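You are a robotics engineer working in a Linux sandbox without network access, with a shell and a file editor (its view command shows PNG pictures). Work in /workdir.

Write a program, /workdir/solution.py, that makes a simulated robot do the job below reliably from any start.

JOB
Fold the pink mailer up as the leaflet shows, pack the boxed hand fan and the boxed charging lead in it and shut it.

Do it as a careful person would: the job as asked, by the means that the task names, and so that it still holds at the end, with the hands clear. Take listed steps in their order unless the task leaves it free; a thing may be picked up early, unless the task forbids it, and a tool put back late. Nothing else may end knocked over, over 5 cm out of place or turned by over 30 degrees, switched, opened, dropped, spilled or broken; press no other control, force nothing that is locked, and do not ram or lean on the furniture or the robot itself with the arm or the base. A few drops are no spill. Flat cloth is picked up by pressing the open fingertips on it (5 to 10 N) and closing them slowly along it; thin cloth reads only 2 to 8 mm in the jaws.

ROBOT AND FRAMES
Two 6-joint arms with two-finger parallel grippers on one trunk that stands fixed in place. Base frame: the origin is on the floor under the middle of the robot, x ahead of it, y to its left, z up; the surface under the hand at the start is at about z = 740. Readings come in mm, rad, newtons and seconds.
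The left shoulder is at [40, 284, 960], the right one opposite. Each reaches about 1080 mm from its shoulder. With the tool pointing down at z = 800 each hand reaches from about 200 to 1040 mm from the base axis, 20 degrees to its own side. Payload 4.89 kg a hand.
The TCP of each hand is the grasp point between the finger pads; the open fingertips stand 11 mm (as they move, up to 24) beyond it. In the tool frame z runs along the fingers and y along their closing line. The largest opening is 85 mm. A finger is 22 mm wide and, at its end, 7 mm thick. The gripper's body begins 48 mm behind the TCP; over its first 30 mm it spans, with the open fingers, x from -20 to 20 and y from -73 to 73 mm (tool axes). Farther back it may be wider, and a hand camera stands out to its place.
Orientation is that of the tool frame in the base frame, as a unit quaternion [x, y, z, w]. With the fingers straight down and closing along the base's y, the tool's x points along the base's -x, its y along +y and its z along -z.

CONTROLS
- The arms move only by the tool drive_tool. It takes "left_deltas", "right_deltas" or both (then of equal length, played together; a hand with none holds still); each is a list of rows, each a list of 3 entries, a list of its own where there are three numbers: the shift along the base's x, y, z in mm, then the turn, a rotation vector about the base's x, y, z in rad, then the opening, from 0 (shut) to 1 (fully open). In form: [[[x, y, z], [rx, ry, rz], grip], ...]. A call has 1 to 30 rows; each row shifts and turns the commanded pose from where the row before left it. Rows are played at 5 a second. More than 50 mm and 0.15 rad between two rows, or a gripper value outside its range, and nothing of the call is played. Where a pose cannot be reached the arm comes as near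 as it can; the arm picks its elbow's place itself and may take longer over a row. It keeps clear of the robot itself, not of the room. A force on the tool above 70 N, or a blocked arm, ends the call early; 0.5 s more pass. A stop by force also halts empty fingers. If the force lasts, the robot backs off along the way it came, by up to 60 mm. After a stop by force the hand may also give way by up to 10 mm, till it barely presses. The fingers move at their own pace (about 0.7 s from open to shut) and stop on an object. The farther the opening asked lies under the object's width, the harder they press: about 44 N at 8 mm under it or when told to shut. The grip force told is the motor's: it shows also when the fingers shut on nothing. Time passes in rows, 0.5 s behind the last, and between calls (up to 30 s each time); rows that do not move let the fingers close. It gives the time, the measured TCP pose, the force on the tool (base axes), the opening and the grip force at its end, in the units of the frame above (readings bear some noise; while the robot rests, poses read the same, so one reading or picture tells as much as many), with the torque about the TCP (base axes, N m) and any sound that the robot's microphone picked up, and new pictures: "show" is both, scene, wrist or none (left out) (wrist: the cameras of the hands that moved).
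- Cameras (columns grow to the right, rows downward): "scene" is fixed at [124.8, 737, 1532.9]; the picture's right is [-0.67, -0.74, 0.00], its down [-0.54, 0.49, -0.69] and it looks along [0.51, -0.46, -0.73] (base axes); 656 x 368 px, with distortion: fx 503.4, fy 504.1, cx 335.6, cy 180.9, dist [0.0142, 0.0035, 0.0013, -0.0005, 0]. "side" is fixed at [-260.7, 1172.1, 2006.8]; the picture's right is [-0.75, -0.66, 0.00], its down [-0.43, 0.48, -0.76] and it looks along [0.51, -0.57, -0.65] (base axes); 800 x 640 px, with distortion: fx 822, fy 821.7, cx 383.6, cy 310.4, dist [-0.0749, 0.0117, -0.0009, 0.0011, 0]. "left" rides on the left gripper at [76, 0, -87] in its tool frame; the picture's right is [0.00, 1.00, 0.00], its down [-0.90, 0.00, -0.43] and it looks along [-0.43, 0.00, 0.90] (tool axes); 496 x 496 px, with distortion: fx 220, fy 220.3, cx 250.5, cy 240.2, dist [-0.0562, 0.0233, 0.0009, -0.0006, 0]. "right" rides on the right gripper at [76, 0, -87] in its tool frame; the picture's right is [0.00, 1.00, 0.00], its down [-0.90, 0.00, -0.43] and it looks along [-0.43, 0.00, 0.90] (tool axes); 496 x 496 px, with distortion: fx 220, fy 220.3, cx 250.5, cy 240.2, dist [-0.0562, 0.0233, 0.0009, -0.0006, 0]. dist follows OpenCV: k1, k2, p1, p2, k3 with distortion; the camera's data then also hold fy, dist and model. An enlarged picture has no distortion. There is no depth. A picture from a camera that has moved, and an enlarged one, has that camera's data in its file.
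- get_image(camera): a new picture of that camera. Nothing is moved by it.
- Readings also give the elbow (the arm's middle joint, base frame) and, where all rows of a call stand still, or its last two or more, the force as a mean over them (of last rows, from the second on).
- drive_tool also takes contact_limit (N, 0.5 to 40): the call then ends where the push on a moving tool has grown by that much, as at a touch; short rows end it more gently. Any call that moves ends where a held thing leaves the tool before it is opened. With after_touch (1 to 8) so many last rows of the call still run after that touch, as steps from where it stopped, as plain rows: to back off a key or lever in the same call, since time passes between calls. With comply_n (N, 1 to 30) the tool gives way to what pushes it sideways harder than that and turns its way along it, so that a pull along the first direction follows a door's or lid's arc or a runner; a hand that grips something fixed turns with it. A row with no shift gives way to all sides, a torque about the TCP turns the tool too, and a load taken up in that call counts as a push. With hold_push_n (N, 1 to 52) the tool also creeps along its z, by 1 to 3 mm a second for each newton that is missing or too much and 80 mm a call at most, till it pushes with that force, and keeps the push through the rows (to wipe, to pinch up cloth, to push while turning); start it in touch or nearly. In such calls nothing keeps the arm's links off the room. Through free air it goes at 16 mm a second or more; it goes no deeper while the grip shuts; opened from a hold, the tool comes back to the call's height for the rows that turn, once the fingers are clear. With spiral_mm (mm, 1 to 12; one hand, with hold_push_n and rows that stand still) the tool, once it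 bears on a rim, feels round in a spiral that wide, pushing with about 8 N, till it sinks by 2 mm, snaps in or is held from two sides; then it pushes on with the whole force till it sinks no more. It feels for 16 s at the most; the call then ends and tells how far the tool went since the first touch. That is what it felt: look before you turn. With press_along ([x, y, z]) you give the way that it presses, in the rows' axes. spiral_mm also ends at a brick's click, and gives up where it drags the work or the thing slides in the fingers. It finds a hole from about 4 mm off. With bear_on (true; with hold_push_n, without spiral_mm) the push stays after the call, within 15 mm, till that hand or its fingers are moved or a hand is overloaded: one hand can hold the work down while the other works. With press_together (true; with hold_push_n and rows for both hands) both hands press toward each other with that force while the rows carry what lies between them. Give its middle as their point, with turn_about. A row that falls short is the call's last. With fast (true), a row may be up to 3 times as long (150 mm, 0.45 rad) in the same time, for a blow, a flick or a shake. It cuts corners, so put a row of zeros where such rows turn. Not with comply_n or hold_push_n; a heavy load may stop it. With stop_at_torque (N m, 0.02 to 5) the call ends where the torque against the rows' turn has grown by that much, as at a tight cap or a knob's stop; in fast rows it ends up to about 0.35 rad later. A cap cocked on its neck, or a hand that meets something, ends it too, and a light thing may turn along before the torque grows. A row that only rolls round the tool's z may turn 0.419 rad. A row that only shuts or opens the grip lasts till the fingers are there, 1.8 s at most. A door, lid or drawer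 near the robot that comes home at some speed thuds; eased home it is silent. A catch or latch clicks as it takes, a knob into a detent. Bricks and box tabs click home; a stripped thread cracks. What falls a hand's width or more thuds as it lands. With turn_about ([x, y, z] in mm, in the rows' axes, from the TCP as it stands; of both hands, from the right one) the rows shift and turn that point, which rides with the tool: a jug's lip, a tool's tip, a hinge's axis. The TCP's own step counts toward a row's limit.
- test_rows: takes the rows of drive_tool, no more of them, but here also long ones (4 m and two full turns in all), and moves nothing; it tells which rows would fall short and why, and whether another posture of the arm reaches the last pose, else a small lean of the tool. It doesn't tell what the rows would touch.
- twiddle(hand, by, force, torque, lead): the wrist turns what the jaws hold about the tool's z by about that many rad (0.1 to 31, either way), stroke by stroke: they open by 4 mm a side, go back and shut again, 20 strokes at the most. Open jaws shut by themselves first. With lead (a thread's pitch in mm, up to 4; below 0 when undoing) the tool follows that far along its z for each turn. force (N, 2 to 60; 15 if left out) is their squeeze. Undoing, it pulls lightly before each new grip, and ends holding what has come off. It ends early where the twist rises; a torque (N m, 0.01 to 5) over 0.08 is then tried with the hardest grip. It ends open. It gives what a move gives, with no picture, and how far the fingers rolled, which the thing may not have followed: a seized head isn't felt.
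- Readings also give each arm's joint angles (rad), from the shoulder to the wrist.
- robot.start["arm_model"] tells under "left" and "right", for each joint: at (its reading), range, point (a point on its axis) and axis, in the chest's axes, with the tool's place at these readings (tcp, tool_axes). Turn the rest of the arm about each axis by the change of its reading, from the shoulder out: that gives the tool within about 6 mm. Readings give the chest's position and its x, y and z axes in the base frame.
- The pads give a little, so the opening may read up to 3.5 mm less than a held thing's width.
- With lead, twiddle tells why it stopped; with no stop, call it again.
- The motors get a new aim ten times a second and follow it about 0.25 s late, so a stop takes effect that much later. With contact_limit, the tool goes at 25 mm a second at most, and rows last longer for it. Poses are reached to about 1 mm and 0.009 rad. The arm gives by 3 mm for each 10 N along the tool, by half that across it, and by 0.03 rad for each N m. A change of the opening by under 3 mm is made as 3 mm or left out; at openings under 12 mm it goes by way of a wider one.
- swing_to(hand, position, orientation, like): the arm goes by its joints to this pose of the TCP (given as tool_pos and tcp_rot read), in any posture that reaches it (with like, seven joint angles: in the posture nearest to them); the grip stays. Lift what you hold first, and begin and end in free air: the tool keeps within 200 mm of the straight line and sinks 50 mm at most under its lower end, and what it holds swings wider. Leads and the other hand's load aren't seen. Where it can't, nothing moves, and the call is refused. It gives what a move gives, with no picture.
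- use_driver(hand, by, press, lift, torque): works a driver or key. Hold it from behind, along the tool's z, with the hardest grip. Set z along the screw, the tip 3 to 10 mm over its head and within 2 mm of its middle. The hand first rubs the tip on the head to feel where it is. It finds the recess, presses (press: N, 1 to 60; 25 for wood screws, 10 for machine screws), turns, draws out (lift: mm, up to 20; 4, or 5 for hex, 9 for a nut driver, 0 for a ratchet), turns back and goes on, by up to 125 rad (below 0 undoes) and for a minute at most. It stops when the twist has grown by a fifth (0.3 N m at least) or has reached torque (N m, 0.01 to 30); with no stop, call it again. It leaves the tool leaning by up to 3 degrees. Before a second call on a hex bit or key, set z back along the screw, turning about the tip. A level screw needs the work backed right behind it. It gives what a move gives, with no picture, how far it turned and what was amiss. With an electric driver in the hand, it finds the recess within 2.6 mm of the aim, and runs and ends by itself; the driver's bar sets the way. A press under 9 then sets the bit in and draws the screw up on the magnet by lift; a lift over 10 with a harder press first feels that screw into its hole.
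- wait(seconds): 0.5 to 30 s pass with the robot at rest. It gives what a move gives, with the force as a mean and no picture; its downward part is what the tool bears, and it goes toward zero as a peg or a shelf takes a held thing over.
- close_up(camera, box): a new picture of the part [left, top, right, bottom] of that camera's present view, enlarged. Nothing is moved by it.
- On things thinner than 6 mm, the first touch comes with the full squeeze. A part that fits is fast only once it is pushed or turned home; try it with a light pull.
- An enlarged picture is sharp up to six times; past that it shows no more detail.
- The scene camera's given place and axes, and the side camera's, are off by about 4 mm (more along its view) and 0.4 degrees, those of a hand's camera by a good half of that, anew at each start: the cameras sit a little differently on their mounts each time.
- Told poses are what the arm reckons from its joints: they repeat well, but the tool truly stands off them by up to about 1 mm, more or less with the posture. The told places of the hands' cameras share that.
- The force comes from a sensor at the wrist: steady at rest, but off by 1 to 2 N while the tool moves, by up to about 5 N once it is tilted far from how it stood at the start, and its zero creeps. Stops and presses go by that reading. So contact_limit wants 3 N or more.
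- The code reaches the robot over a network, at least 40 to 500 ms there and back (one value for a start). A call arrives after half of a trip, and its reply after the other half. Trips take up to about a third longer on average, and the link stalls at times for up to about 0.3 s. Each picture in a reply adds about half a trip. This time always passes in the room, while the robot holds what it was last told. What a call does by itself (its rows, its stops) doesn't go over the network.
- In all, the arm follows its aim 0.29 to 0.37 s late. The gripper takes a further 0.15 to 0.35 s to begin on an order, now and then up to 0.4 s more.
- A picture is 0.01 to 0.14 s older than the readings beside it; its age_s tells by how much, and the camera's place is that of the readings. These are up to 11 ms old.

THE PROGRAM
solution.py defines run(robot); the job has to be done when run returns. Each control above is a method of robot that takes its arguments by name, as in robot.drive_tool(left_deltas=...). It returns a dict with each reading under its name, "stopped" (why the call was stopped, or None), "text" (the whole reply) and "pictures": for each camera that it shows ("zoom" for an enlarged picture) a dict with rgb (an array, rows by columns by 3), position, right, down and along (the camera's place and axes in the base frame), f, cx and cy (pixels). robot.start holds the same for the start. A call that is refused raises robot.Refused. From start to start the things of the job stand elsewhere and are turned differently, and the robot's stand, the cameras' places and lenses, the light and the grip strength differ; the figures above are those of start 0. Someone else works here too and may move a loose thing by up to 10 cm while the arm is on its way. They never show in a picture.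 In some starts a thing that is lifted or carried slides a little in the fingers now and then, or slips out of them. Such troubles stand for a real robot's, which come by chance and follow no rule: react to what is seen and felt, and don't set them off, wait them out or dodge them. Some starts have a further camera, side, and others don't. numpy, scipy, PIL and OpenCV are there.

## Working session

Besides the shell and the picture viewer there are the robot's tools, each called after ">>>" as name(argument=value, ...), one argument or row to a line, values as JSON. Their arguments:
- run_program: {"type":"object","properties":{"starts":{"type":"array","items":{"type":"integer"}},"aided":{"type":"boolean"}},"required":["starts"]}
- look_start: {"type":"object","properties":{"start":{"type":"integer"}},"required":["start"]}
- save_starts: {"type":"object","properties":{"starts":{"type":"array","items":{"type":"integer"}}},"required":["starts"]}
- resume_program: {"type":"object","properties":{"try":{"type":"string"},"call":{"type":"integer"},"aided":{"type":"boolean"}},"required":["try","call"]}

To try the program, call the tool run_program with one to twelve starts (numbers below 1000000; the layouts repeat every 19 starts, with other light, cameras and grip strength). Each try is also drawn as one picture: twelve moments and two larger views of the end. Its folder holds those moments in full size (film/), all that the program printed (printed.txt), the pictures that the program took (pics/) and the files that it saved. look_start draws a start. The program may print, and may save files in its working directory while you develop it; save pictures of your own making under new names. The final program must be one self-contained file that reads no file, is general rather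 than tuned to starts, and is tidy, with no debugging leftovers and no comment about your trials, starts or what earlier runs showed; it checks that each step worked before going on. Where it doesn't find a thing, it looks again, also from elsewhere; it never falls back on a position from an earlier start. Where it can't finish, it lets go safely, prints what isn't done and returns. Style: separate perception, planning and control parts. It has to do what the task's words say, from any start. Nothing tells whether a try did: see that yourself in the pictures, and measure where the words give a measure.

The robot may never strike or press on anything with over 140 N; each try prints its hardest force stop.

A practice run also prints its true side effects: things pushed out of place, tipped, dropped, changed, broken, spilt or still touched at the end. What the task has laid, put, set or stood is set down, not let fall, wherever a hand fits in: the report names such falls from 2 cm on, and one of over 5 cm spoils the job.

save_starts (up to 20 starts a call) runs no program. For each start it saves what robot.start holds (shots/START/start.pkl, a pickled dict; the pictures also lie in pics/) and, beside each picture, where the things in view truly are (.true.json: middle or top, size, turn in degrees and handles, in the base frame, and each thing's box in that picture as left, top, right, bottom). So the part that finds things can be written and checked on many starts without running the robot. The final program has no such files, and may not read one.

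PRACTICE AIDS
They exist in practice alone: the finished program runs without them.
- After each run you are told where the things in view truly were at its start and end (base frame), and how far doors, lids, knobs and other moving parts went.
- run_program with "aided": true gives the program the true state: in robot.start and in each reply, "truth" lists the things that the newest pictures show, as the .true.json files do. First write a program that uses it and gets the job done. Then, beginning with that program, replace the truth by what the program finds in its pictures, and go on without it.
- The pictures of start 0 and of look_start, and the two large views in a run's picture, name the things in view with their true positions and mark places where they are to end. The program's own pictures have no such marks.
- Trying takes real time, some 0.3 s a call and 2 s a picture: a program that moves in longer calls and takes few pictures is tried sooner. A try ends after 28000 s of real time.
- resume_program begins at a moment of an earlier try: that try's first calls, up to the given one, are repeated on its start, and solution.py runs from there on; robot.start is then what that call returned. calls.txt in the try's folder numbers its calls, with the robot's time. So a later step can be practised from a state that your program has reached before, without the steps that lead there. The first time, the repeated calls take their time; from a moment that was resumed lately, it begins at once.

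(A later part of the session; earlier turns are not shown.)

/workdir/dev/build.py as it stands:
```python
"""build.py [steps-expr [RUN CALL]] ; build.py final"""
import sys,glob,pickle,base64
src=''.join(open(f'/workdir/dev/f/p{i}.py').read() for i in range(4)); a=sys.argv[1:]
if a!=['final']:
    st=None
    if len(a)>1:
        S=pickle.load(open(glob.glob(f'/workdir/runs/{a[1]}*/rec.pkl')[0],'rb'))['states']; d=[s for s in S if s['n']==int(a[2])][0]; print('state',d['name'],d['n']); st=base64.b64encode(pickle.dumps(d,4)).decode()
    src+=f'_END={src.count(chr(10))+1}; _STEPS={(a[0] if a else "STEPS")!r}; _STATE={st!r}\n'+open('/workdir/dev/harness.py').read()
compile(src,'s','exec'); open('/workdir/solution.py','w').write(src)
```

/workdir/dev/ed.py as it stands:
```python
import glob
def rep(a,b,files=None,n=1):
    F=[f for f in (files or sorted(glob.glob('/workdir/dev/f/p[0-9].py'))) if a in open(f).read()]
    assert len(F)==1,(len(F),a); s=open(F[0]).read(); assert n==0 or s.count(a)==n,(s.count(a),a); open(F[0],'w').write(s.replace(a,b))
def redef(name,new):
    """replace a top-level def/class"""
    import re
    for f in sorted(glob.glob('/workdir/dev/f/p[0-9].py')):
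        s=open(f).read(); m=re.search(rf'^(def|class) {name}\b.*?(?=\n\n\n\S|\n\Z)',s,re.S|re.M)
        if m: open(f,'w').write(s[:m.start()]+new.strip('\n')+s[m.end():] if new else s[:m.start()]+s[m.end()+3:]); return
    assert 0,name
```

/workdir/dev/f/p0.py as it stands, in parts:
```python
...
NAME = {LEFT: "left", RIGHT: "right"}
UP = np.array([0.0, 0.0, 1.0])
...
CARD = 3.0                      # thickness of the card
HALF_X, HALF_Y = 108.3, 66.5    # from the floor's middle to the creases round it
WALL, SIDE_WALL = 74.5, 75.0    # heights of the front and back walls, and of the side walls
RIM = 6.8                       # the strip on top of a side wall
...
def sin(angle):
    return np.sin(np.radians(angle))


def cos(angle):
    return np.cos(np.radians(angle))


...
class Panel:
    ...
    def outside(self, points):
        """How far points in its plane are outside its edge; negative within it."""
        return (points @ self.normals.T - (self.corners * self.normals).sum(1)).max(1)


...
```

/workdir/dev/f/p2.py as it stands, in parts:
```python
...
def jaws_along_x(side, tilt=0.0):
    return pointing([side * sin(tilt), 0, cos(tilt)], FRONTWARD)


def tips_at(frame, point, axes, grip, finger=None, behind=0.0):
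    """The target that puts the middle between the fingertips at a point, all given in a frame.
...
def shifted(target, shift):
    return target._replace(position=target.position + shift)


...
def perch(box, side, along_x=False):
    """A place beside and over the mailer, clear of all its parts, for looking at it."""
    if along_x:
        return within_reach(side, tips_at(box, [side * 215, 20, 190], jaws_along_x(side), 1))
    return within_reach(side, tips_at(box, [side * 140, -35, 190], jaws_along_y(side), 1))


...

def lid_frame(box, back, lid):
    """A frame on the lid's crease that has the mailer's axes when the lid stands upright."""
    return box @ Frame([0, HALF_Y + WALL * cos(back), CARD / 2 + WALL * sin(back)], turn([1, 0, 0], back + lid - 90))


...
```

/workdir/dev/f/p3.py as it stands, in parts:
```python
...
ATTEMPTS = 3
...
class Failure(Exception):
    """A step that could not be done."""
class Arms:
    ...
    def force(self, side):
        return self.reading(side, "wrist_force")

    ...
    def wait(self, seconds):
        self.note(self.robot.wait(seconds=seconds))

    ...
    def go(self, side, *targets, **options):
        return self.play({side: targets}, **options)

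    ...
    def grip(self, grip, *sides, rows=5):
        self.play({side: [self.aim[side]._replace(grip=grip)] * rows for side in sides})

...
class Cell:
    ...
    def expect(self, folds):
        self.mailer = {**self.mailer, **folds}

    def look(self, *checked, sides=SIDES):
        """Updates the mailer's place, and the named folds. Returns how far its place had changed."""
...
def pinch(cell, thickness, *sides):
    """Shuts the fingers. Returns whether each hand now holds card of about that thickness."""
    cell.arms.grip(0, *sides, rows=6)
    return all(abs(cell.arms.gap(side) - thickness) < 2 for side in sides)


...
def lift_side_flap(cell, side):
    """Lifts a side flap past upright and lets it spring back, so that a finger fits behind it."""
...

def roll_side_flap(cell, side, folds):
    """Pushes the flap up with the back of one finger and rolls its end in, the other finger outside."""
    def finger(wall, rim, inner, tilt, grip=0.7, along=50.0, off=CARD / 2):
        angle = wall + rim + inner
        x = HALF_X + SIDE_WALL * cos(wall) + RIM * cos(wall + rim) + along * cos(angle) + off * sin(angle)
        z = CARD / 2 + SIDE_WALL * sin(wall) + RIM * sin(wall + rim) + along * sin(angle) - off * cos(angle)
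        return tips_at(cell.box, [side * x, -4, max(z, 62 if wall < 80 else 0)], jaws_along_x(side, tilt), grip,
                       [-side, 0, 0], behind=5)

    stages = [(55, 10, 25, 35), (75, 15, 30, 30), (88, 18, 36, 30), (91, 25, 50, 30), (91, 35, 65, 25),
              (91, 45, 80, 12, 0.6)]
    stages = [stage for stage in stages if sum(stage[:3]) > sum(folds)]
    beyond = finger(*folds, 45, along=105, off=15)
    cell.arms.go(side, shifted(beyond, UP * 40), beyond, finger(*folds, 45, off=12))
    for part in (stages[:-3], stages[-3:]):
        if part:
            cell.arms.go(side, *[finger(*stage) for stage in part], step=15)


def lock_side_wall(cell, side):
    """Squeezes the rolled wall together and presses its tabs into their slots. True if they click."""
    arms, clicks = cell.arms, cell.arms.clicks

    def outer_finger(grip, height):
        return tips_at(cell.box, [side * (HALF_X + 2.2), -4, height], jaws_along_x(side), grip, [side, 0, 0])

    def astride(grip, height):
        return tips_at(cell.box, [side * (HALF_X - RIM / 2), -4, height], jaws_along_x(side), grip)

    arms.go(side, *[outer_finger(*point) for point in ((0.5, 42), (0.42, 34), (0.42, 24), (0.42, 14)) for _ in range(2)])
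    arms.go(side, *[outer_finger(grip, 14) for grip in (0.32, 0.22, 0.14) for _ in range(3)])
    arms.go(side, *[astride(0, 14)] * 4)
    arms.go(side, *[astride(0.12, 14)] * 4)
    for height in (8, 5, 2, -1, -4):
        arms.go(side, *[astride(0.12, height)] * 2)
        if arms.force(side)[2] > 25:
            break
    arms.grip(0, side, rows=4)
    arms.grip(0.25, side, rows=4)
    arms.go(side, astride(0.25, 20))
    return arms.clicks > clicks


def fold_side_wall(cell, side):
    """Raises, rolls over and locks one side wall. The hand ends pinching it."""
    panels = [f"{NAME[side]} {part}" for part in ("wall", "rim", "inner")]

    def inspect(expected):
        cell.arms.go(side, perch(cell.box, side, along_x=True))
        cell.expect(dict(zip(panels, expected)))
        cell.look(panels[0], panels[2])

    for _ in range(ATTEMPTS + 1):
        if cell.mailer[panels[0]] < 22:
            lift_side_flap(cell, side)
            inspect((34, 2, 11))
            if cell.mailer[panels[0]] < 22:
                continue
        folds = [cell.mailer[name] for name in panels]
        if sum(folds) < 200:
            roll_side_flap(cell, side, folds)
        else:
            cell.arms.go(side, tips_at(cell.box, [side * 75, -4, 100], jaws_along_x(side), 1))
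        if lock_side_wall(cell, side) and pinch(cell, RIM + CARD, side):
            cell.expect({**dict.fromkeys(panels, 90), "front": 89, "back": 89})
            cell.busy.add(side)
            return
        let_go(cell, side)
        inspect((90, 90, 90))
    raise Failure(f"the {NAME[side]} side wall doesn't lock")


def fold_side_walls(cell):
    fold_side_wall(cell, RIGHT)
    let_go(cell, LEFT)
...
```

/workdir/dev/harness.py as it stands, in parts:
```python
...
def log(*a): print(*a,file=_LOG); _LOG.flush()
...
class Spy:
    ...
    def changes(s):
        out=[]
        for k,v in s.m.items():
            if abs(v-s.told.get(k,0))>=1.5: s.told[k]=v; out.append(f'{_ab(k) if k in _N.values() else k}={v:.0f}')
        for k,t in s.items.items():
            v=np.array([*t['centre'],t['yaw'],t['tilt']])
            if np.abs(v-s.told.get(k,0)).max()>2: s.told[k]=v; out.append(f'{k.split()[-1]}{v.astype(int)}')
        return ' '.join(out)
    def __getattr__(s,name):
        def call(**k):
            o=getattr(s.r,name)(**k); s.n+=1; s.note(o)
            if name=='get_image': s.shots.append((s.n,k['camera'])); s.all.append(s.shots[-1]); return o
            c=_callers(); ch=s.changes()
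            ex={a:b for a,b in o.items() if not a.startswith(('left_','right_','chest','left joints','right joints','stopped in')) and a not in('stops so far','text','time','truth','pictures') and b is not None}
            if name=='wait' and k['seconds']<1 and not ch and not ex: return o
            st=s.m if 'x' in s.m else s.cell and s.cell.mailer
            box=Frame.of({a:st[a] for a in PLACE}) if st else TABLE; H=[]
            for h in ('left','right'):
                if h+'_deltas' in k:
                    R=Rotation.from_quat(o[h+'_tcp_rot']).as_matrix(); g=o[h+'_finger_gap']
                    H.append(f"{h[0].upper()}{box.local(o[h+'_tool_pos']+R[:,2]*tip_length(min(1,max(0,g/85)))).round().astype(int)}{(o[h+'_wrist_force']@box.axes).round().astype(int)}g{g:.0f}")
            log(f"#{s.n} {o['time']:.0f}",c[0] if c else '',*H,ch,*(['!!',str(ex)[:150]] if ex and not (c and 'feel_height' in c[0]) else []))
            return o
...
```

View /workdir/runs/045_start9/film.png

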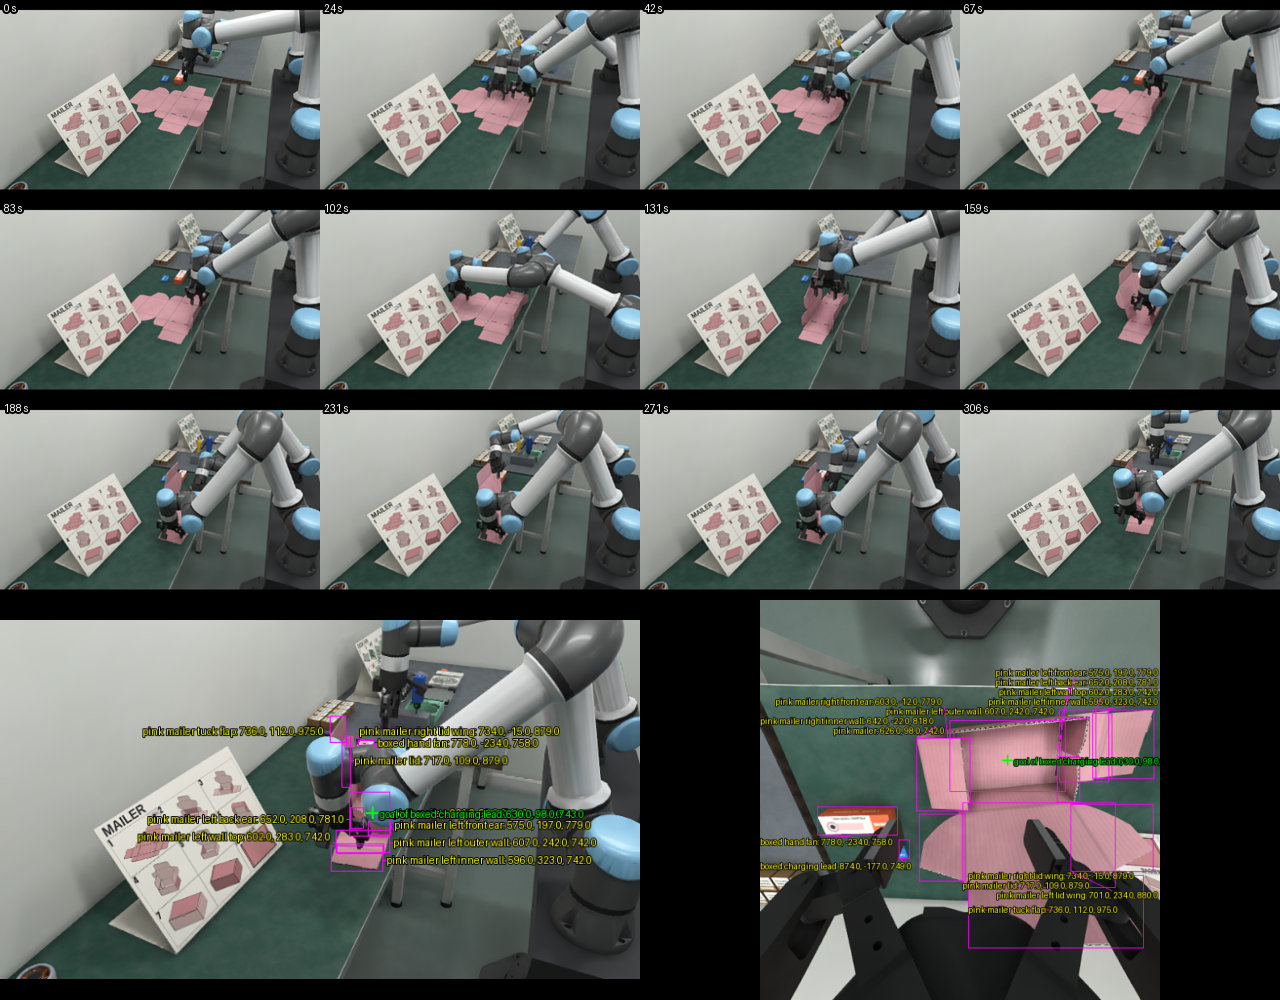

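```bash
cd /workdir; for r in 045_start0 045_start12 045_start3; do echo "--- $r"; grep -E "roll_side_flap:|lock_side_wall" runs/$r/log.txt | sed -E "s/ +/ /g; s/\[ /[/g; s/roll_side_flap://; s/lock_side_wall://; s/!! \{'stopped.*/!!slip/" | cut -c1-110; done; for r in 045_start1 045_start10; do echo "--- $r"; grep -E "roll_side_flap:|lock_side_wall" runs/$r/log.txt | sed -E "s/ +/ /g; s/\[ /[/g; s/roll_side_flap://; s/lock_side_wall://; s/!! \{'stopped.*/!!slip/" | cut -c1-110 | head -18; done
```

```text
--- 045_start0
#144 261 1273 R[241 -3 57][1 1 0]g60 
#145 264 1276 R[103 -3 97][2 1 1]g60 rR=11 rW=90 rI=37
#146 266 1276 R[93 -3 48][0 1 3]g51 rR=72 rI=54
#147 268 1289 R[94 -3 16][1 0 6]g36 B=87 rR=99 rI=59
#148 272 1290 R[105 -4 14][-1 0 0]g12 rR=69 rI=109 !!slip
#149 272 1290 R[105 -4 15][-3 0 1]g12 
#150 274 1291 R[106 -4 14][-3 0 1]g9 
#151 276 1292 R[106 -4 14][-3 0 -1]g10 rR=75 rI=105
#152 277 1294 R[106 -5 9][-2 0 1]g10 rR=79 rI=101
#153 278 1294 R[106 -4 7][-2 1 4]g10 !! {'heard': 'click, click'}
#154 279 1294 R[106 -4 6][-1 -1 10]g10 
#155 280 1294 R[106 -4 6][0 -2 14]g10 rR=83 rI=97
#156 281 1294 R[105 -3 5][0 -3 21]g10 rR=88 rI=92
#157 283 1297 R[106 -3 5][-1 -2 20]g9 
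#158 286 1298 R[106 -3 6][1 -1 3]g21 
#159 286 1299 R[106 -4 20][0 0 0]g21 
#180 321 1273 L[-237 -4 60][0 -2 0]g59 
#181 324 1276 L[-101 -4 98][-2 -1 0]g59 lW=90 lR=14 lI=34
#182 326 1276 L[-91 -3 48][1 -1 3]g51 lR=84 lI=40
#183 328 1289 L[-93 -4 16][-3 -1 6]g35 lR=100 lI=57
#184 332 1290 L[-102 -3 17][4 -1 6]g14 lR=71 lI=104
#185 334 1291 L[-106 -3 16][-1 0 7]g9 lR=77
#186 336 1292 L[-105 -4 14][0 -1 0]g10 lI=101
#187 337 1294 L[-105 -4 8][0 0 1]g10 lR=81 lI=99 !! {'heard': 'click, click'}
#188 338 1294 L[-105 -3 6][0 0 4]g10 B=88
#189 339 1294 L[-105 -3 6][-1 -3 10]g10 
#190 340 1294 L[-105 -3 6][0 -4 15]g10 lR=87 lI=93
#191 342 1294 L[-105 -3 5][1 -5 22]g10 lR=88 lI=91
#192 343 1297 L[-105 -3 5][1 -5 20]g9 
#193 346 1298 L[-105 -3 6][0 -1 1]g21 
#194 347 1299 L[-105 -3 20][0 0 -1]g21 
--- 045_start12
#144 293 1273 R[239 -5 58][0 -1 0]g59 
#145 296 1276 R[102 -5 97][2 0 1]g59 rI=38 rR=11 rW=90
#146 299 1276 R[92 -5 47][0 0 2]g51 rI=89 rR=40
#147 302 1289 R[94 -5 16][1 -1 6]g35 rI=122 rR=35
#148 304 1290 R[103 -6 14][-2 -1 0]g13 z=744 rR=53 !!slip
#149 306 1290 R[105 -5 14][-4 -3 0]g12 rR=55
#150 308 1291 R[105 -4 13][-6 0 0]g9 rR=58 lW=-2 lI=2
#151 310 1292 R[105 -4 14][-3 1 0]g11 lW=-0
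#152 312 1294 R[106 -4 9][-2 -1 2]g11 z=742 rI=121
#153 313 1294 R[106 -4 8][-1 0 7]g11 
#154 314 1294 R[106 -4 7][-2 -2 11]g10 rI=114 rR=65
#155 316 1294 R[105 -4 6][-2 -2 14]g10 rI=99 rR=81 !! {'heard': 'click, click'}
#156 317 1294 R[105 -4 6][-1 -3 19]g10 B=88
#157 319 1297 R[105 -3 6][1 -4 20]g9 
#158 322 1298 R[106 -3 6][1 -2 4]g21 
#159 323 1299 R[107 -4 20][0 0 0]g21 
#180 360 1273 L[-236 -3 59][0 3 1]g60 
#181 364 1276 L[-100 -1 98][-3 2 1]g60 lW=90 lR=18 lI=31
#182 366 1276 L[-88 -3 48][0 1 3]g52 lR=88 lI=34
#183 368 1289 L[-91 -2 28][-1 0 1]g37 lR=100 lI=50 !!slip
#184 370 1289 L[-93 -3 18][-4 1 7]g37 lI=56
#185 373 1290 L[-101 -3 17][3 -1 7]g18 lF=90 lR=74 lI=98
#186 374 1291 L[-105 -2 17][-2 2 6]g9 lR=70 lI=110
#187 377 1292 L[-105 -2 15][-2 0 1]g11 lR=79 lI=101
#188 379 1294 L[-105 -3 9][-2 0 2]g11 lR=80 lI=99 !! {'heard': 'click, click'}
#189 380 1294 L[-105 -2 6][-3 1 4]g11 
#190 381 1294 L[-105 -2 6][-1 -1 10]g11 
#191 383 1294 L[-105 -2 5][-1 -2 15]g11 lR=85 lI=95
#192 384 1294 L[-105 -2 5][-2 -2 24]g11 lR=90 lI=89
#193 386 1297 L[-106 -2 5][-3 -1 25]g10 
#194 388 1298 L[-105 -1 6][0 0 2]g22 
#195 390 1299 L[-103 -4 21][-1 1 0]g22 
--- 045_start3
#182 402 1273 R[236 -2 62][-1 0 1]g59 
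#183 405 1276 R[101 -3 98][1 0 1]g59 z=743 rI=36 rR=14 rW=90
#184 408 1276 R[91 -4 47][-1 0 2]g51 rI=42 rR=83 rW=88
#185 410 1289 R[92 -3 25][-1 0 2]g36 rI=52 rR=99 rW=90 !!slip
#186 412 1289 R[94 -3 16][-1 -3 5]g36 z=741 rI=58
#187 415 1290 R[103 -3 16][-6 1 6]g15 rI=103 rR=71
#188 417 1291 R[105 -3 16][1 -2 6]g9 rI=110 rR=70
#189 420 1292 R[106 -3 14][-1 -1 0]g10 rI=102 rR=78
#190 422 1294 R[106 -3 8][-1 0 0]g10 rI=100 rR=81 !! {'heard': 'click, click'}
#191 423 1294 R[105 -3 6][0 -2 3]g10 
#192 425 1294 R[105 -3 6][0 -2 9]g10 
#193 426 1294 R[105 -3 5][0 -2 13]g10 rI=96 rR=83
#194 428 1294 R[104 -3 5][2 -4 20]g11 x=606 rI=92 rR=88
#195 430 1297 R[105 -3 5][2 -4 20]g9 rR=89
#196 433 1298 R[105 -3 6][1 -3 3]g21 
#197 434 1299 R[106 -4 20][0 0 0]g21 
#218 477 1273 L[-234 -5 64][0 -1 2]g60 
#219 480 1276 L[-102 -3 98][-2 -1 2]g60 lW=90 lR=17 lI=30
#220 482 1276 L[-91 -4 47][1 0 3]g52 lR=91 lI=33
#221 484 1289 L[-93 -4 25][2 1 2]g36 lR=98 lI=55 !!slip
#222 486 1289 L[-93 -4 16][0 -1 6]g36 lI=57
#223 490 1290 L[-103 -4 15][5 -1 4]g14 y=193 lR=70 lI=106
#224 492 1291 L[-105 -4 15][1 -2 6]g9 lI=110
#225 495 1292 L[-104 -5 13][1 0 1]g10 lR=77 lI=102 B=88
#226 496 1294 L[-104 -5 9][1 0 1]g10 lR=80 lI=99 !! {'heard': 'click, click'}
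#227 498 1294 L[-104 -5 6][1 0 2]g10 
#228 499 1294 L[-104 -5 5][1 -2 10]g10 
#229 500 1294 L[-104 -5 5][1 -3 15]g10 lR=87 lI=93
#230 502 1294 L[-104 -4 5][2 -5 22]g10 
#231 504 1297 L[-105 -4 5][2 -1 22]g9 lR=89 lI=91
#232 507 1298 L[-105 -4 6][0 0 3]g21 
#233 508 1299 L[-104 -4 20][0 0 0]g21 
--- 045_start1
#144 299 1273 R[239 -3 59][-1 -2 0]g59 
#145 302 1276 R[103 -4 98][1 0 1]g59 z=743 rI=38 rR=11 rW=90
#146 305 1276 R[92 -4 48][-2 0 2]g51 rI=87 rR=42
#147 308 1289 R[94 -4 16][-1 -1 5]g35 z=741 rI=121 rF=90 rR=36
#148 311 1290 R[105 -4 15][-2 -1 -1]g15 z=743 rR=56 !!slip
#149 312 1290 R[105 -4 14][-3 -1 -1]g12 
#150 314 1291 R[105 -3 13][-2 -2 0]g9 rR=58
#151 317 1292 R[105 -3 14][-4 1 -1]g11 
#152 318 1294 R[105 -3 9][-4 1 2]g11 
#153 319 1294 R[105 -3 9][-4 -1 8]g11 
#154 321 1294 R[105 -3 8][-4 -3 11]g10 rI=112 rR=67
#155 322 1294 R[105 -3 7][-2 -4 17]g11 rI=110 rR=69
#156 324 1294 R[105 -2 7][-1 -6 23]g11 
#157 326 1297 R[106 -2 7][1 -5 23]g9 lW=-2
#158 329 1298 R[105 -4 8][-1 -1 4]g21 lW=-0 rI=107 rR=67
#159 330 1299 R[105 -5 20][-2 1 -2]g22 rI=112 rR=63
--- 045_start10
#144 274 1273 R[237 -5 58][2 0 0]g60 
#145 277 1276 R[102 -5 98][3 -1 1]g60 z=743 rI=38 rR=11 rW=90
#146 279 1276 R[90 -4 48][0 -1 2]g52 rI=94 rR=33
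#147 281 1289 R[93 -4 26][1 -2 2]g35 rI=125 rR=28 !!slip
#148 282 1289 R[93 -4 16][4 -2 6]g36 z=741 rI=130
#149 286 1290 R[103 -5 14][-2 0 -1]g13 rI=122 rR=53 !!slip
#150 287 1290 R[103 -5 14][-2 0 -1]g13 
#151 289 1291 R[105 -5 14][2 -3 0]g9 rR=58
#152 291 1292 R[104 -5 14][-2 0 0]g11 rR=56
#153 292 1294 R[105 -4 10][-1 -2 3]g11 rI=121 !!slip
#154 293 1294 R[105 -4 9][-1 -1 2]g11 rR=58
#155 295 1294 R[104 -4 8][2 -4 8]g11 
#156 296 1294 R[104 -4 8][1 -2 11]g11 rI=119
#157 297 1294 R[105 -4 7][2 -3 16]g11 rI=110 rR=69
#158 298 1294 R[105 -4 6][3 -5 22]g11 
#159 300 1297 R[106 -4 7][4 -5 21]g10 lW=-2
#160 303 1298 R[105 -4 8][1 -2 4]g21 lW=-0
#161 304 1299 R[104 -5 20][-1 -1 0]g21 rI=111 rR=61
```

```bash
cd /workdir/dev; python3 - <<'E'
from ed import *
rep('''    arms.go(side, *[astride(0, 14)] * 4)
    arms.go(side, *[astride(0.12, 14)] * 4)
    for height in (8, 5, 2, -1, -4):
        arms.go(side, *[astride(0.12, height)] * 2)
        if arms.force(side)[2] > 25:
            break
    arms.grip(0, side, rows=4)
''','''    arms.go(side, *[astride(0, 14)] * 4)
    arms.go(side, *[astride(0.095, 14)] * 4)
    for height in (8, 5, 2, -1, -4, -7):
        arms.go(side, *[astride(0.095, height)] * 2)
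        if arms.force(side)[2] > 35:
            break
    arms.grip(0, side, rows=4)
''')
E
sed -i 's/abs(v-s.told.get(k,0))>=1.5/abs(v-s.told.get(k,0))>=1.0/; s/g{g:.0f}/g{g:.1f}/' harness.py
python3 build.py "STEPS[5:6]" 045_start9 147
```

```text
state roll_side_flap 147
```

>>> resume_program(
  try="045_start9",
  call=147,
  aided=true,
)

```text
start 9: the program ran to its end; ended at 382 s after 69 calls; force stops 0; side effects: none; picture: runs/046_start9/film.png
truly, at the start (base frame, mm): pink mailer middle [631.0, 104.0, 741.0], turned -91.0 degrees; boxed hand fan middle [778.0, -234.0, 758.0], turned -87.0 degrees; pink mailer inside top [635.0, 104.0, 743.0], turned -91.0 degrees; boxed charging lead middle [874.0, -177.0, 749.0], turned -83.0 degrees; pink mailer left front ear middle [530.0, 240.0, 741.0], turned to -0.0 degrees (shut 90.0, open 0.0); pink mailer left outer wall middle [632.0, 250.0, 741.0], turned to -0.0 degrees (shut 90.0, open 0.0); pink mailer left wall top middle [633.0, 291.0, 741.0], turned to 0.0 degrees (shut 90.0, open 0.0); pink mailer left inner wall middle [633.0, 331.0, 741.0], turned to 0.0 degrees (shut 90.0, open 0.0); pink mailer right inner wall middle [629.0, -123.0, 741.0], turned to 0.0 degrees (shut 90.0, open 0.0); pink mailer front wall middle [527.0, 105.0, 741.0], turned to 0.0 degrees (shut 90.0, open 0.0); pink mailer left back ear middle [735.0, 238.0, 741.0], turned to 0.0 degrees (shut 90.0, open 0.0); pink mailer right wall top middle [630.0, -83.0, 741.0], turned to 0.0 degrees (shut 90.0, open 0.0); electric cross screwdriver middle [663.0, -571.0, 899.0], turned 0.0 degrees; pink mailer right outer wall middle [630.0, -42.0, 741.0], turned to -0.0 degrees (shut 90.0, open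 0.0); pink mailer back wall middle [735.0, 103.0, 741.0], turned to -0.0 degrees (shut 90.0, open 0.0); way bar (green end pushed in: it drives in; red: o middle [663.0, -576.0, 848.0], slid to 5.0 (shut -5.0, open 5.0)
truly, at the end (base frame, mm): pink mailer middle [605.0, 171.0, 741.0], turned -90.0 degrees; boxed hand fan middle [778.0, -234.0, 758.0], turned -87.0 degrees; pink mailer inside top [609.0, 171.0, 743.0], turned -90.0 degrees; boxed charging lead middle [874.0, -177.0, 749.0], turned -83.0 degrees; pink mailer left lid wing middle [683.0, 297.0, 881.0], turned to 0.2 degrees (shut 90.0, open 0.0); pink mailer right lid wing middle [685.0, 46.0, 881.0], turned to -0.4 degrees (shut 90.0, open 0.0); pink mailer tuck flap middle [692.0, 172.0, 978.0], turned to 14.1 degrees (shut 90.0, open 0.0); pink mailer right wall top middle [606.0, 66.0, 817.0], turned to 77.4 degrees (shut 90.0, open 0.0); pink mailer left wall top middle [604.0, 277.0, 817.0], turned to 84.3 degrees (shut 90.0, open 0.0); pink mailer lid middle [684.0, 172.0, 881.0], turned to -8.5 degrees (shut 90.0, open 0.0); pink mailer left outer wall middle [604.0, 280.0, 779.0], turned to 89.7 degrees (shut 90.0, open 0.0); pink mailer right outer wall middle [606.0, 63.0, 779.0], turned to 89.7 degrees (shut 90.0, open 0.0); pink mailer right inner wall middle [605.0, 70.0, 781.0], turned to 101.9 degrees (shut 90.0, open 0.0); pink mailer left inner wall middle [604.0, 273.0, 780.0], turned to 95.1 degrees (shut 90.0, open 0.0); pink mailer left back ear middle [641.0, 277.0, 778.0], turned to 89.6 degrees (shut 90.0, open 0.0); pink mailer right back ear middle [642.0, 66.0, 778.0], turned to 89.6 degrees (shut 90.0, open 0.0)
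truly, parts that move: pink mailer left front ear turns from 90 (shut) to 0 (open) degrees: -0 at the start, -35.7 to 152.8 on the way, 89.6 at the end; pink mailer left outer wall turns from 90 (shut) to 0 (open) degrees: -0 at the start, -1.1 to 90.3 on the way, 89.7 at the end; pink mailer left wall top turns from 90 (shut) to 0 (open) degrees: 0 at the start, -0.8 to 99.5 on the way, 84.3 at the end; pink mailer left inner wall turns from 90 (shut) to 0 (open) degrees: 0 at the start, 0 to 108.9 on the way, 95.1 at the end; pink mailer right inner wall turns from 90 (shut) to 0 (open) degrees: 0 at the start, 0 to 129.4 on the way, 101.9 at the end; pink mailer front wall turns from 90 (shut) to 0 (open) degrees: 0 at the start, 0 to 149.1 on the way, 89.1 at the end; pink mailer left back ear turns from 90 (shut) to 0 (open) degrees: 0 at the start, -34 to 151.9 on the way, 89.6 at the end; pink mailer right wall top turns from 90 (shut) to 0 (open) degrees: 0 at the start, -1.4 to 80.1 on the way, 77.4 at the end
The mailer is folded, packed and shut.
```

```bash
cd /workdir; cat > dev/lk.sh <<'E'
f=$(ls -d /workdir/runs/$1* | tail -1)/log.txt
grep -E "roll_side_flap:|lock_side_wall|roll_|unroll" $f | sed -E "s/ +/ /g; s/\[ /[/g; s/roll_side_flap://; s/lock_side_wall://; s/!! \{'stopped.*/!!slip/" | cut -c1-110
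E
bash dev/lk.sh 046
```

```text
== roll_side_flap 1 after #147
#148 266 1273 R[241 -2 57][1 1 -1]g59.0 x=604 y=172 yaw=-90 z=742 lF=90 rI=22 F=89 lB=89 rR=2 rW=33 B=88 rB=88
#149 269 1276 R[103 -3 96][2 1 0]g59.0 rI=39 rR=11 rW=90 rB=90
#150 271 1276 R[93 -3 47][0 2 3]g51.8 rI=95 rR=34
#151 274 1289 R[95 -3 15][-1 1 6]g36.0 rI=129 rR=27 B=86
#152 277 1290 R[106 -3 14][-3 1 -1]g21.2 rI=124 rR=50 !!slip
#153 278 1290 R[104 -3 14][-3 -1 -1]g12.2 rR=54
#154 280 1291 R[106 -3 13][-2 1 0]g9.4 lW=-1 rI=122 rR=58
#155 282 1292 R[106 -3 13][-4 1 0]g9.4 
#156 283 1294 R[106 -3 13][1 -3 11]g9.4 rI=120 rR=60
#157 284 1294 R[106 -3 13][2 -4 16]g9.4 
#158 285 1294 R[106 -2 11][1 -2 18]g9.4 rI=119 rR=61
#159 286 1294 R[106 -2 8][1 -3 19]g9.4 
#160 287 1294 R[106 -2 7][3 -5 25]g9.4 rI=116 rR=64
#161 288 1294 R[106 -2 6][2 -7 29]g9.4 rI=106 rR=74
#162 294 1297 R[106 -2 6][1 -2 26]g9.4 x=605 lI=1 rI=100 rR=80 B=87 !! {'heard': 'click, click'}
#163 297 1298 R[106 -2 6][-1 -1 3]g21.6 
#164 298 1299 R[107 -3 19][0 1 0]g21.6 
== roll_side_flap -1 after #184
#185 332 1273 L[-238 -5 59][2 0 1]g59.0 z=741
#186 335 1276 L[-102 -4 98][-1 0 1]g59.0 z=742 lW=90 lR=22 lI=25 lB=90
#187 338 1276 L[-91 -4 48][0 -1 3]g51.5 lW=89 lR=95 lI=28
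#188 340 1289 L[-92 -5 26][-1 0 1]g36.4 lR=98 lI=53 !!slip
#189 341 1289 L[-93 -4 16][-2 -1 4]g36.4 z=741 lW=90 lR=100 lI=57
#190 344 1290 L[-102 -4 16][3 0 4]g15.5 y=173 z=742 lR=72 lI=102
#191 346 1291 L[-105 -4 16][-1 -1 5]g9.4 y=171 lI=109
#192 349 1292 L[-105 -4 14][-2 -1 0]g9.7 lR=79 lI=101
#193 350 1294 L[-105 -4 14][-1 -5 14]g9.7 
#194 351 1294 L[-105 -4 14][-2 -7 22]g9.7 lR=80 lI=100 !! {'heard': 'click, click'}
#195 352 1294 L[-105 -3 13][-1 -8 27]g9.7 B=88
#196 353 1294 L[-105 -3 11][-3 -7 28]g9.7 lR=81 lI=99
#197 354 1294 L[-105 -2 8][-2 -5 28]g9.7 
#198 355 1294 L[-105 -2 6][-3 -4 30]g9.4 lR=83 lI=98
#199 357 1297 L[-105 -2 6][-2 -3 30]g9.4 lR=84 lI=96
#200 359 1298 L[-105 -2 6][0 -1 2]g21.2 lI=95
#201 360 1299 L[-104 -4 20][-1 0 0]g21.6 
```

```bash
cd /workdir/dev; python3 - <<'E'
from ed import *
rep('''    arms.go(side, *[astride(0.095, 14)] * 4)
    for height in (8, 5, 2, -1, -4, -7):
        arms.go(side, *[astride(0.095, height)] * 2)
        if arms.force(side)[2] > 35:
            break
    arms.grip(0, side, rows=4)
''','''    arms.go(side, *[astride(0.095, 14)] * 4)
    for grip, force in ((0.095, 38), (0.135, 26)):
        for height in range(4, -15, -3):
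            arms.go(side, *[astride(grip, height)] * 2)
            if arms.force(side)[2] > force:
                break
    arms.wait(4)
''')
E
python3 build.py "(('x',lambda c:fold_side_wall(c,RIGHT)),)" 045_start9 147
```

```text
state roll_side_flap 147
```

>>> resume_program(
  try="045_start9",
  call=147,
  aided=true,
)

```text
start 9: the program ran to its end; ended at 313 s after 28 calls; force stops 0; side effects: none; picture: runs/047_start9/film.png
truly, at the start (base frame, mm): pink mailer middle [631.0, 104.0, 741.0], turned -91.0 degrees; boxed hand fan middle [778.0, -234.0, 758.0], turned -87.0 degrees; pink mailer inside top [635.0, 104.0, 743.0], turned -91.0 degrees; boxed charging lead middle [874.0, -177.0, 749.0], turned -83.0 degrees; pink mailer left front ear middle [530.0, 240.0, 741.0], turned to -0.0 degrees (shut 90.0, open 0.0); pink mailer left outer wall middle [632.0, 250.0, 741.0], turned to -0.0 degrees (shut 90.0, open 0.0); pink mailer left wall top middle [633.0, 291.0, 741.0], turned to 0.0 degrees (shut 90.0, open 0.0); pink mailer left inner wall middle [633.0, 331.0, 741.0], turned to 0.0 degrees (shut 90.0, open 0.0); pink mailer right inner wall middle [629.0, -123.0, 741.0], turned to 0.0 degrees (shut 90.0, open 0.0); pink mailer front wall middle [527.0, 105.0, 741.0], turned to 0.0 degrees (shut 90.0, open 0.0); pink mailer left back ear middle [735.0, 238.0, 741.0], turned to 0.0 degrees (shut 90.0, open 0.0); pink mailer right wall top middle [630.0, -83.0, 741.0], turned to 0.0 degrees (shut 90.0, open 0.0); electric cross screwdriver middle [663.0, -571.0, 899.0], turned 0.0 degrees; pink mailer right outer wall middle [630.0, -42.0, 741.0], turned to -0.0 degrees (shut 90.0, open 0.0); pink mailer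 back wall middle [735.0, 103.0, 741.0], turned to -0.0 degrees (shut 90.0, open 0.0); way bar (green end pushed in: it drives in; red: o middle [663.0, -576.0, 848.0], slid to 5.0 (shut -5.0, open 5.0)
truly, at the end (base frame, mm): pink mailer middle [605.0, 172.0, 741.0], turned -90.0 degrees; boxed hand fan middle [778.0, -234.0, 758.0], turned -87.0 degrees; pink mailer inside top [609.0, 172.0, 743.0], turned -90.0 degrees; boxed charging lead middle [874.0, -177.0, 749.0], turned -83.0 degrees; pink mailer right wall top middle [606.0, 66.0, 817.0], turned to 85.7 degrees (shut 90.0, open 0.0); pink mailer right lid wing middle [687.0, 47.0, 881.0], turned to -0.5 degrees (shut 90.0, open 0.0); pink mailer left inner wall middle [603.0, 399.0, 742.0], turned to 0.7 degrees (shut 90.0, open 0.0); pink mailer right inner wall middle [606.0, 70.0, 780.0], turned to 93.7 degrees (shut 90.0, open 0.0); pink mailer right outer wall middle [606.0, 63.0, 779.0], turned to 89.6 degrees (shut 90.0, open 0.0); pink mailer left wall top middle [604.0, 359.0, 742.0], turned to -0.7 degrees (shut 90.0, open 0.0); pink mailer right front ear middle [569.0, 66.0, 778.0], turned to 89.6 degrees (shut 90.0, open 0.0); pink mailer right back ear middle [643.0, 67.0, 779.0], turned to 89.6 degrees (shut 90.0, open 0.0); pink mailer lid middle [686.0, 172.0, 880.0], turned to -8.1 degrees (shut 90.0, open 0.0); pink mailer left outer wall middle [604.0, 318.0, 742.0], turned to 0.1 degrees (shut 90.0, open 0.0); pink mailer left lid wing middle [685.0, 298.0, 881.0], turned to 0.2 degrees (shut 90.0, open 0.0); pink mailer left back ear middle [642.0, 277.0, 779.0], turned to 88.9 degrees (shut 90.0, open 0.0)
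truly, parts that move: pink mailer left front ear turns from 90 (shut) to 0 (open) degrees: -0 at the start, -0 to 89.8 on the way, 89.8 at the end; pink mailer left outer wall turns from 90 (shut) to 0 (open) degrees: -0 at the start, -1.5 to 0.1 on the way, 0.1 at the end; pink mailer left wall top turns from 90 (shut) to 0 (open) degrees: 0 at the start, -0.8 to 0.4 on the way, -0.7 at the end; pink mailer left inner wall turns from 90 (shut) to 0 (open) degrees: 0 at the start, 0 to 1 on the way, 0.7 at the end; pink mailer right inner wall turns from 90 (shut) to 0 (open) degrees: 0 at the start, 0 to 125.5 on the way, 93.7 at the end; pink mailer front wall turns from 90 (shut) to 0 (open) degrees: 0 at the start, 0 to 88.8 on the way, 88.8 at the end; pink mailer left back ear turns from 90 (shut) to 0 (open) degrees: 0 at the start, 0 to 89 on the way, 88.9 at the end; pink mailer right wall top turns from 90 (shut) to 0 (open) degrees: 0 at the start, 0 to 87.7 on the way, 85.7 at the end
The mailer is folded, packed and shut.
```

```bash
cd /workdir; bash dev/lk.sh 047
```

```text
== roll_side_flap 1 after #147
#148 266 1273 R[241 -1 56][1 1 -1]g59.0 x=604 y=172 yaw=-90 z=742 lF=90 rI=22 F=89 lB=89 rR=2 rW=33 B=88 rB=88
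#149 269 1276 R[103 -3 96][3 1 0]g59.0 rI=39 rR=11 rW=90 rB=90
#150 271 1276 R[93 -3 47][-1 1 2]g51.8 rI=93 rR=36
#151 273 1289 R[94 -3 16][-1 -1 6]g36.4 z=741 rI=126 rR=31 B=86
#152 276 1290 R[106 -3 13][-2 1 1]g21.6 z=742 rI=123 rR=51 !!slip
#153 277 1290 R[105 -3 14][-5 -2 -1]g13.0 z=743 rR=54
#154 279 1291 R[106 -3 14][-1 1 0]g9.4 lW=-2 lI=1 rI=122 rR=58
#155 281 1292 R[106 -2 14][-2 1 0]g9.4 z=742
#156 282 1295 R[106 -3 13][1 -3 18]g9.4 lW=-0 rI=120 rR=60
#157 283 1295 R[106 -2 10][1 -3 20]g9.4 
#158 284 1295 R[106 -2 8][1 -3 21]g9.4 rR=61
#159 285 1295 R[106 -2 7][3 -5 26]g9.4 rI=116 rR=64
#160 286 1295 R[106 -1 6][1 -4 30]g9.4 rI=101 rR=79
#161 287 1295 R[106 -1 6][3 -4 35]g9.4 rI=100 rR=81 B=87 !! {'heard': 'click, click'}
#162 288 1295 R[106 -2 5][4 -6 40]g9.4 x=605 rI=93 rR=87
#163 290 1295 R[106 -2 5][-2 3 3]g11.9 x=604
#164 291 1295 R[106 -1 5][-1 0 9]g11.5 
#165 292 1295 R[106 -1 5][-1 0 16]g11.5 
#166 294 1295 R[105 -2 5][-1 -2 22]g11.5 x=605
#167 295 1295 R[105 -2 5][0 -3 26]g11.5 
#168 299 1298 
#169 302 1299 R[105 -1 6][0 -1 2]g21.6 
#170 303 1300 R[106 -4 19][0 0 0]g21.6 
```

```bash
cd /workdir/dev; python3 - <<'E'
from ed import *
redef('roll_side_flap','''
def roll_side_flap(cell, side, folds):
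    """Pushes the flap up with the back of one finger and rolls its end in, the other finger outside.

    The finger strokes toward the free edge as it rolls, which bends the rim's first crease too.
    """
    def finger(wall, rim, inner, tilt, along, grip=0.7, off=CARD / 2):
        angle = wall + rim + inner
        x = HALF_X + SIDE_WALL * cos(wall) + RIM * cos(wall + rim) + along * cos(angle) + off * sin(angle)
        z = CARD / 2 + SIDE_WALL * sin(wall) + RIM * sin(wall + rim) + along * sin(angle) - off * cos(angle)
        return tips_at(cell.box, [side * x, -4, max(z, 62 if wall < 80 else 0)], jaws_along_x(side, tilt), grip,
                       [-side, 0, 0], behind=5)

    beyond = finger(*folds, 45, 105, off=15)
    cell.arms.go(side, shifted(beyond, UP * 40), beyond, finger(*folds, 45, 50, off=12))
    for stages in ([(55, 10, 25, 35, 46), (75, 12, 26, 30, 36), (88, 22, 30, 30, 38)],
                   [(91, 42, 34, 30, 44), (91, 62, 38, 25, 49), (91, 85, 42, 12, 52, 0.6)]):
        cell.arms.go(side, *[finger(*stage) for stage in stages], step=15)
''')
redef('lock_side_wall','''
def lock_side_wall(cell, side):
    """Squeezes the rolled wall together and presses its tabs into their slots. True if they click.

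    It presses first with a light squeeze, which keeps the tabs over the slots, and then with none.
    """
    arms, box, clicks = cell.arms, cell.box, cell.arms.clicks
    lowering = ((42, 0.5), (34, 0.42), (24, 0.42), (14, 0.42))
    arms.go(side, *[outside_wall(box, side, *stage) for stage in lowering for _ in range(2)])
    arms.go(side, *[outside_wall(box, side, 14, grip) for grip in (0.32, 0.22, 0.14) for _ in range(3)])
    for grip in (0, 0.095):
        arms.go(side, *[astride_wall(box, side, 14, grip)] * 4)
    for grip, force in ((0.095, 38), (0.135, 24)):
        for height in range(4, -18, -3):
            arms.go(side, *[astride_wall(box, side, height, grip)] * 2)
            if arms.force(side)[2] > force:
                break
    arms.wait(4)
    arms.grip(0.25, side, rows=4)
    arms.go(side, astride_wall(box, side, 20, 0.25))
    return arms.clicks > clicks
''')
redef('fold_side_wall','''
def fold_side_wall(cell, side):
    """Raises, rolls over and locks one side wall. The hand ends pinching it."""
    arms, panels = cell.arms, [f"{NAME[side]} {part}" for part in ("wall", "rim", "inner")]

    def wall_angle(*expected):
        arms.go(side, perch(cell.box, side, along_x=True))
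        cell.expect(dict(zip(panels, expected)))
        cell.look(panels[0], panels[2])
        return cell.mailer[panels[0]]

    for _ in range(ATTEMPTS + 2):
        lift_side_flap(cell, side)
        if wall_angle(35, 2, 16) > 22:
            break
    else:
        raise Failure(f"the {NAME[side]} side flap could not be lifted")
    roll_side_flap(cell, side, [cell.mailer[name] for name in panels])
    stays_up = False
    for _ in range(ATTEMPTS):
        if (lock_side_wall(cell, side) or stays_up) and pinch(cell, RIM + CARD, side):
            cell.expect({**dict.fromkeys(panels, 90), "front": 89, "back": 89})
            cell.busy.add(side)
            return
        arms.go(side, *[outside_wall(cell.box, side, 20 + 20 * grip, grip) for grip in np.linspace(0.3, 1, 10)],
                outside_wall(cell.box, side, 120, 1))
        stays_up = wall_angle(45, 38, 74) > 80
        raising = ((120, 1, 35, 105), (45, 1, 35, 105), (55, 1, 35), (52, 0.8, 30), (48, 0.6, 20))
        arms.go(side, *[outside_wall(cell.box, side, *stage) for stage in raising], step=20, swing=0.06)
    raise Failure(f"the {NAME[side]} side wall doesn't lock")
''')
rep('''def lid_frame(box''','''def astride_wall(box, side, height, grip):
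    """A finger on each face of a side wall."""
    return tips_at(box, [side * (HALF_X - RIM / 2), -4, height], jaws_along_x(side), grip)


def outside_wall(box, side, height, grip, tilt=0.0, away=0.0):
    """One fingertip on the outer face of a side wall, and the other finger over the floor."""
    point = [side * (HALF_X + 2.2 + away), -4, height]
    return tips_at(box, point, jaws_along_x(side, tilt), grip, [side, 0, 0])


def lid_frame(box''')
E
cat >> harness.py <<'E'
_lock=lock_side_wall; _HALF=[]
def lock_side_wall(cell,side):
    if not _HALF: return _lock(cell,side)
    if _HALF.pop(0): _lock(cell,side); return False
    arms,box=cell.arms,cell.box
    arms.go(side,*[outside_wall(box,side,*s) for s in ((42,.5),(34,.42),(24,.42),(16,.42),(16,.32),(16,.22)) for _ in range(3)]); arms.go(side,astride_wall(box,side,20,0.25)); return False
def half(*a): return (('half',lambda cell:_HALF.extend(a)),)
E
python3 build.py "half(0,1)+STEPS[5:6]" 045_start9 147
```

```text
state roll_side_flap 147
```

>>> resume_program(
  try="045_start9",
  call=147,
  aided=true,
)

```text
start 9: the program ran to its end; ended at 479 s after 132 calls; force stops 0; side effects: none; picture: runs/048_start9/film.png
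truly, at the start (base frame, mm): pink mailer middle [631.0, 104.0, 741.0], turned -91.0 degrees; boxed hand fan middle [778.0, -234.0, 758.0], turned -87.0 degrees; pink mailer inside top [635.0, 104.0, 743.0], turned -91.0 degrees; boxed charging lead middle [874.0, -177.0, 749.0], turned -83.0 degrees; pink mailer left front ear middle [530.0, 240.0, 741.0], turned to -0.0 degrees (shut 90.0, open 0.0); pink mailer left outer wall middle [632.0, 250.0, 741.0], turned to -0.0 degrees (shut 90.0, open 0.0); pink mailer left wall top middle [633.0, 291.0, 741.0], turned to 0.0 degrees (shut 90.0, open 0.0); pink mailer left inner wall middle [633.0, 331.0, 741.0], turned to 0.0 degrees (shut 90.0, open 0.0); pink mailer right inner wall middle [629.0, -123.0, 741.0], turned to 0.0 degrees (shut 90.0, open 0.0); pink mailer front wall middle [527.0, 105.0, 741.0], turned to 0.0 degrees (shut 90.0, open 0.0); pink mailer left back ear middle [735.0, 238.0, 741.0], turned to 0.0 degrees (shut 90.0, open 0.0); pink mailer right wall top middle [630.0, -83.0, 741.0], turned to 0.0 degrees (shut 90.0, open 0.0); electric cross screwdriver middle [663.0, -571.0, 899.0], turned 0.0 degrees; pink mailer right outer wall middle [630.0, -42.0, 741.0], turned to -0.0 degrees (shut 90.0, open 0.0); pink mailer back wall middle [735.0, 103.0, 741.0], turned to -0.0 degrees (shut 90.0, open 0.0); way bar (green end pushed in: it drives in; red: o middle [663.0, -576.0, 848.0], slid to 5.0 (shut -5.0, open 5.0)
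truly, at the end (base frame, mm): pink mailer middle [606.0, 170.0, 741.0], turned -90.0 degrees; boxed hand fan middle [778.0, -234.0, 758.0], turned -87.0 degrees; pink mailer inside top [610.0, 170.0, 743.0], turned -90.0 degrees; boxed charging lead middle [874.0, -177.0, 749.0], turned -83.0 degrees; pink mailer right lid wing middle [685.0, 45.0, 881.0], turned to -0.4 degrees (shut 90.0, open 0.0); pink mailer left lid wing middle [683.0, 296.0, 881.0], turned to 0.1 degrees (shut 90.0, open 0.0); pink mailer tuck flap middle [692.0, 171.0, 978.0], turned to 14.0 degrees (shut 90.0, open 0.0); pink mailer right wall top middle [606.0, 65.0, 816.0], turned to 90.4 degrees (shut 90.0, open 0.0); pink mailer left wall top middle [605.0, 275.0, 816.0], turned to 93.2 degrees (shut 90.0, open 0.0); pink mailer lid middle [684.0, 171.0, 881.0], turned to -8.4 degrees (shut 90.0, open 0.0); pink mailer right outer wall middle [606.0, 62.0, 779.0], turned to 89.6 degrees (shut 90.0, open 0.0); pink mailer left outer wall middle [605.0, 279.0, 779.0], turned to 89.6 degrees (shut 90.0, open 0.0); pink mailer right back ear middle [643.0, 65.0, 778.0], turned to 89.6 degrees (shut 90.0, open 0.0); pink mailer right inner wall middle [606.0, 69.0, 779.0], turned to 89.1 degrees (shut 90.0, open 0.0); pink mailer left back ear middle [642.0, 276.0, 778.0], turned to 89.6 degrees (shut 90.0, open 0.0); pink mailer left inner wall middle [605.0, 272.0, 779.0], turned to 86.3 degrees (shut 90.0, open 0.0)
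truly, parts that move: pink mailer left front ear turns from 90 (shut) to 0 (open) degrees: -0 at the start, -0 to 90.1 on the way, 89.6 at the end; pink mailer left outer wall turns from 90 (shut) to 0 (open) degrees: -0 at the start, -1.1 to 90.3 on the way, 89.6 at the end; pink mailer left wall top turns from 90 (shut) to 0 (open) degrees: 0 at the start, -0.8 to 98.9 on the way, 93.2 at the end; pink mailer left inner wall turns from 90 (shut) to 0 (open) degrees: 0 at the start, 0 to 109.6 on the way, 86.3 at the end; pink mailer right inner wall turns from 90 (shut) to 0 (open) degrees: 0 at the start, 0 to 109.8 on the way, 89.1 at the end; pink mailer front wall turns from 90 (shut) to 0 (open) degrees: 0 at the start, 0 to 89.1 on the way, 89.1 at the end; pink mailer left back ear turns from 90 (shut) to 0 (open) degrees: 0 at the start, 0 to 90.1 on the way, 89.6 at the end; pink mailer right wall top turns from 90 (shut) to 0 (open) degrees: 0 at the start, 0 to 98.9 on the way, 90.4 at the end
The mailer is folded, packed and shut.
```

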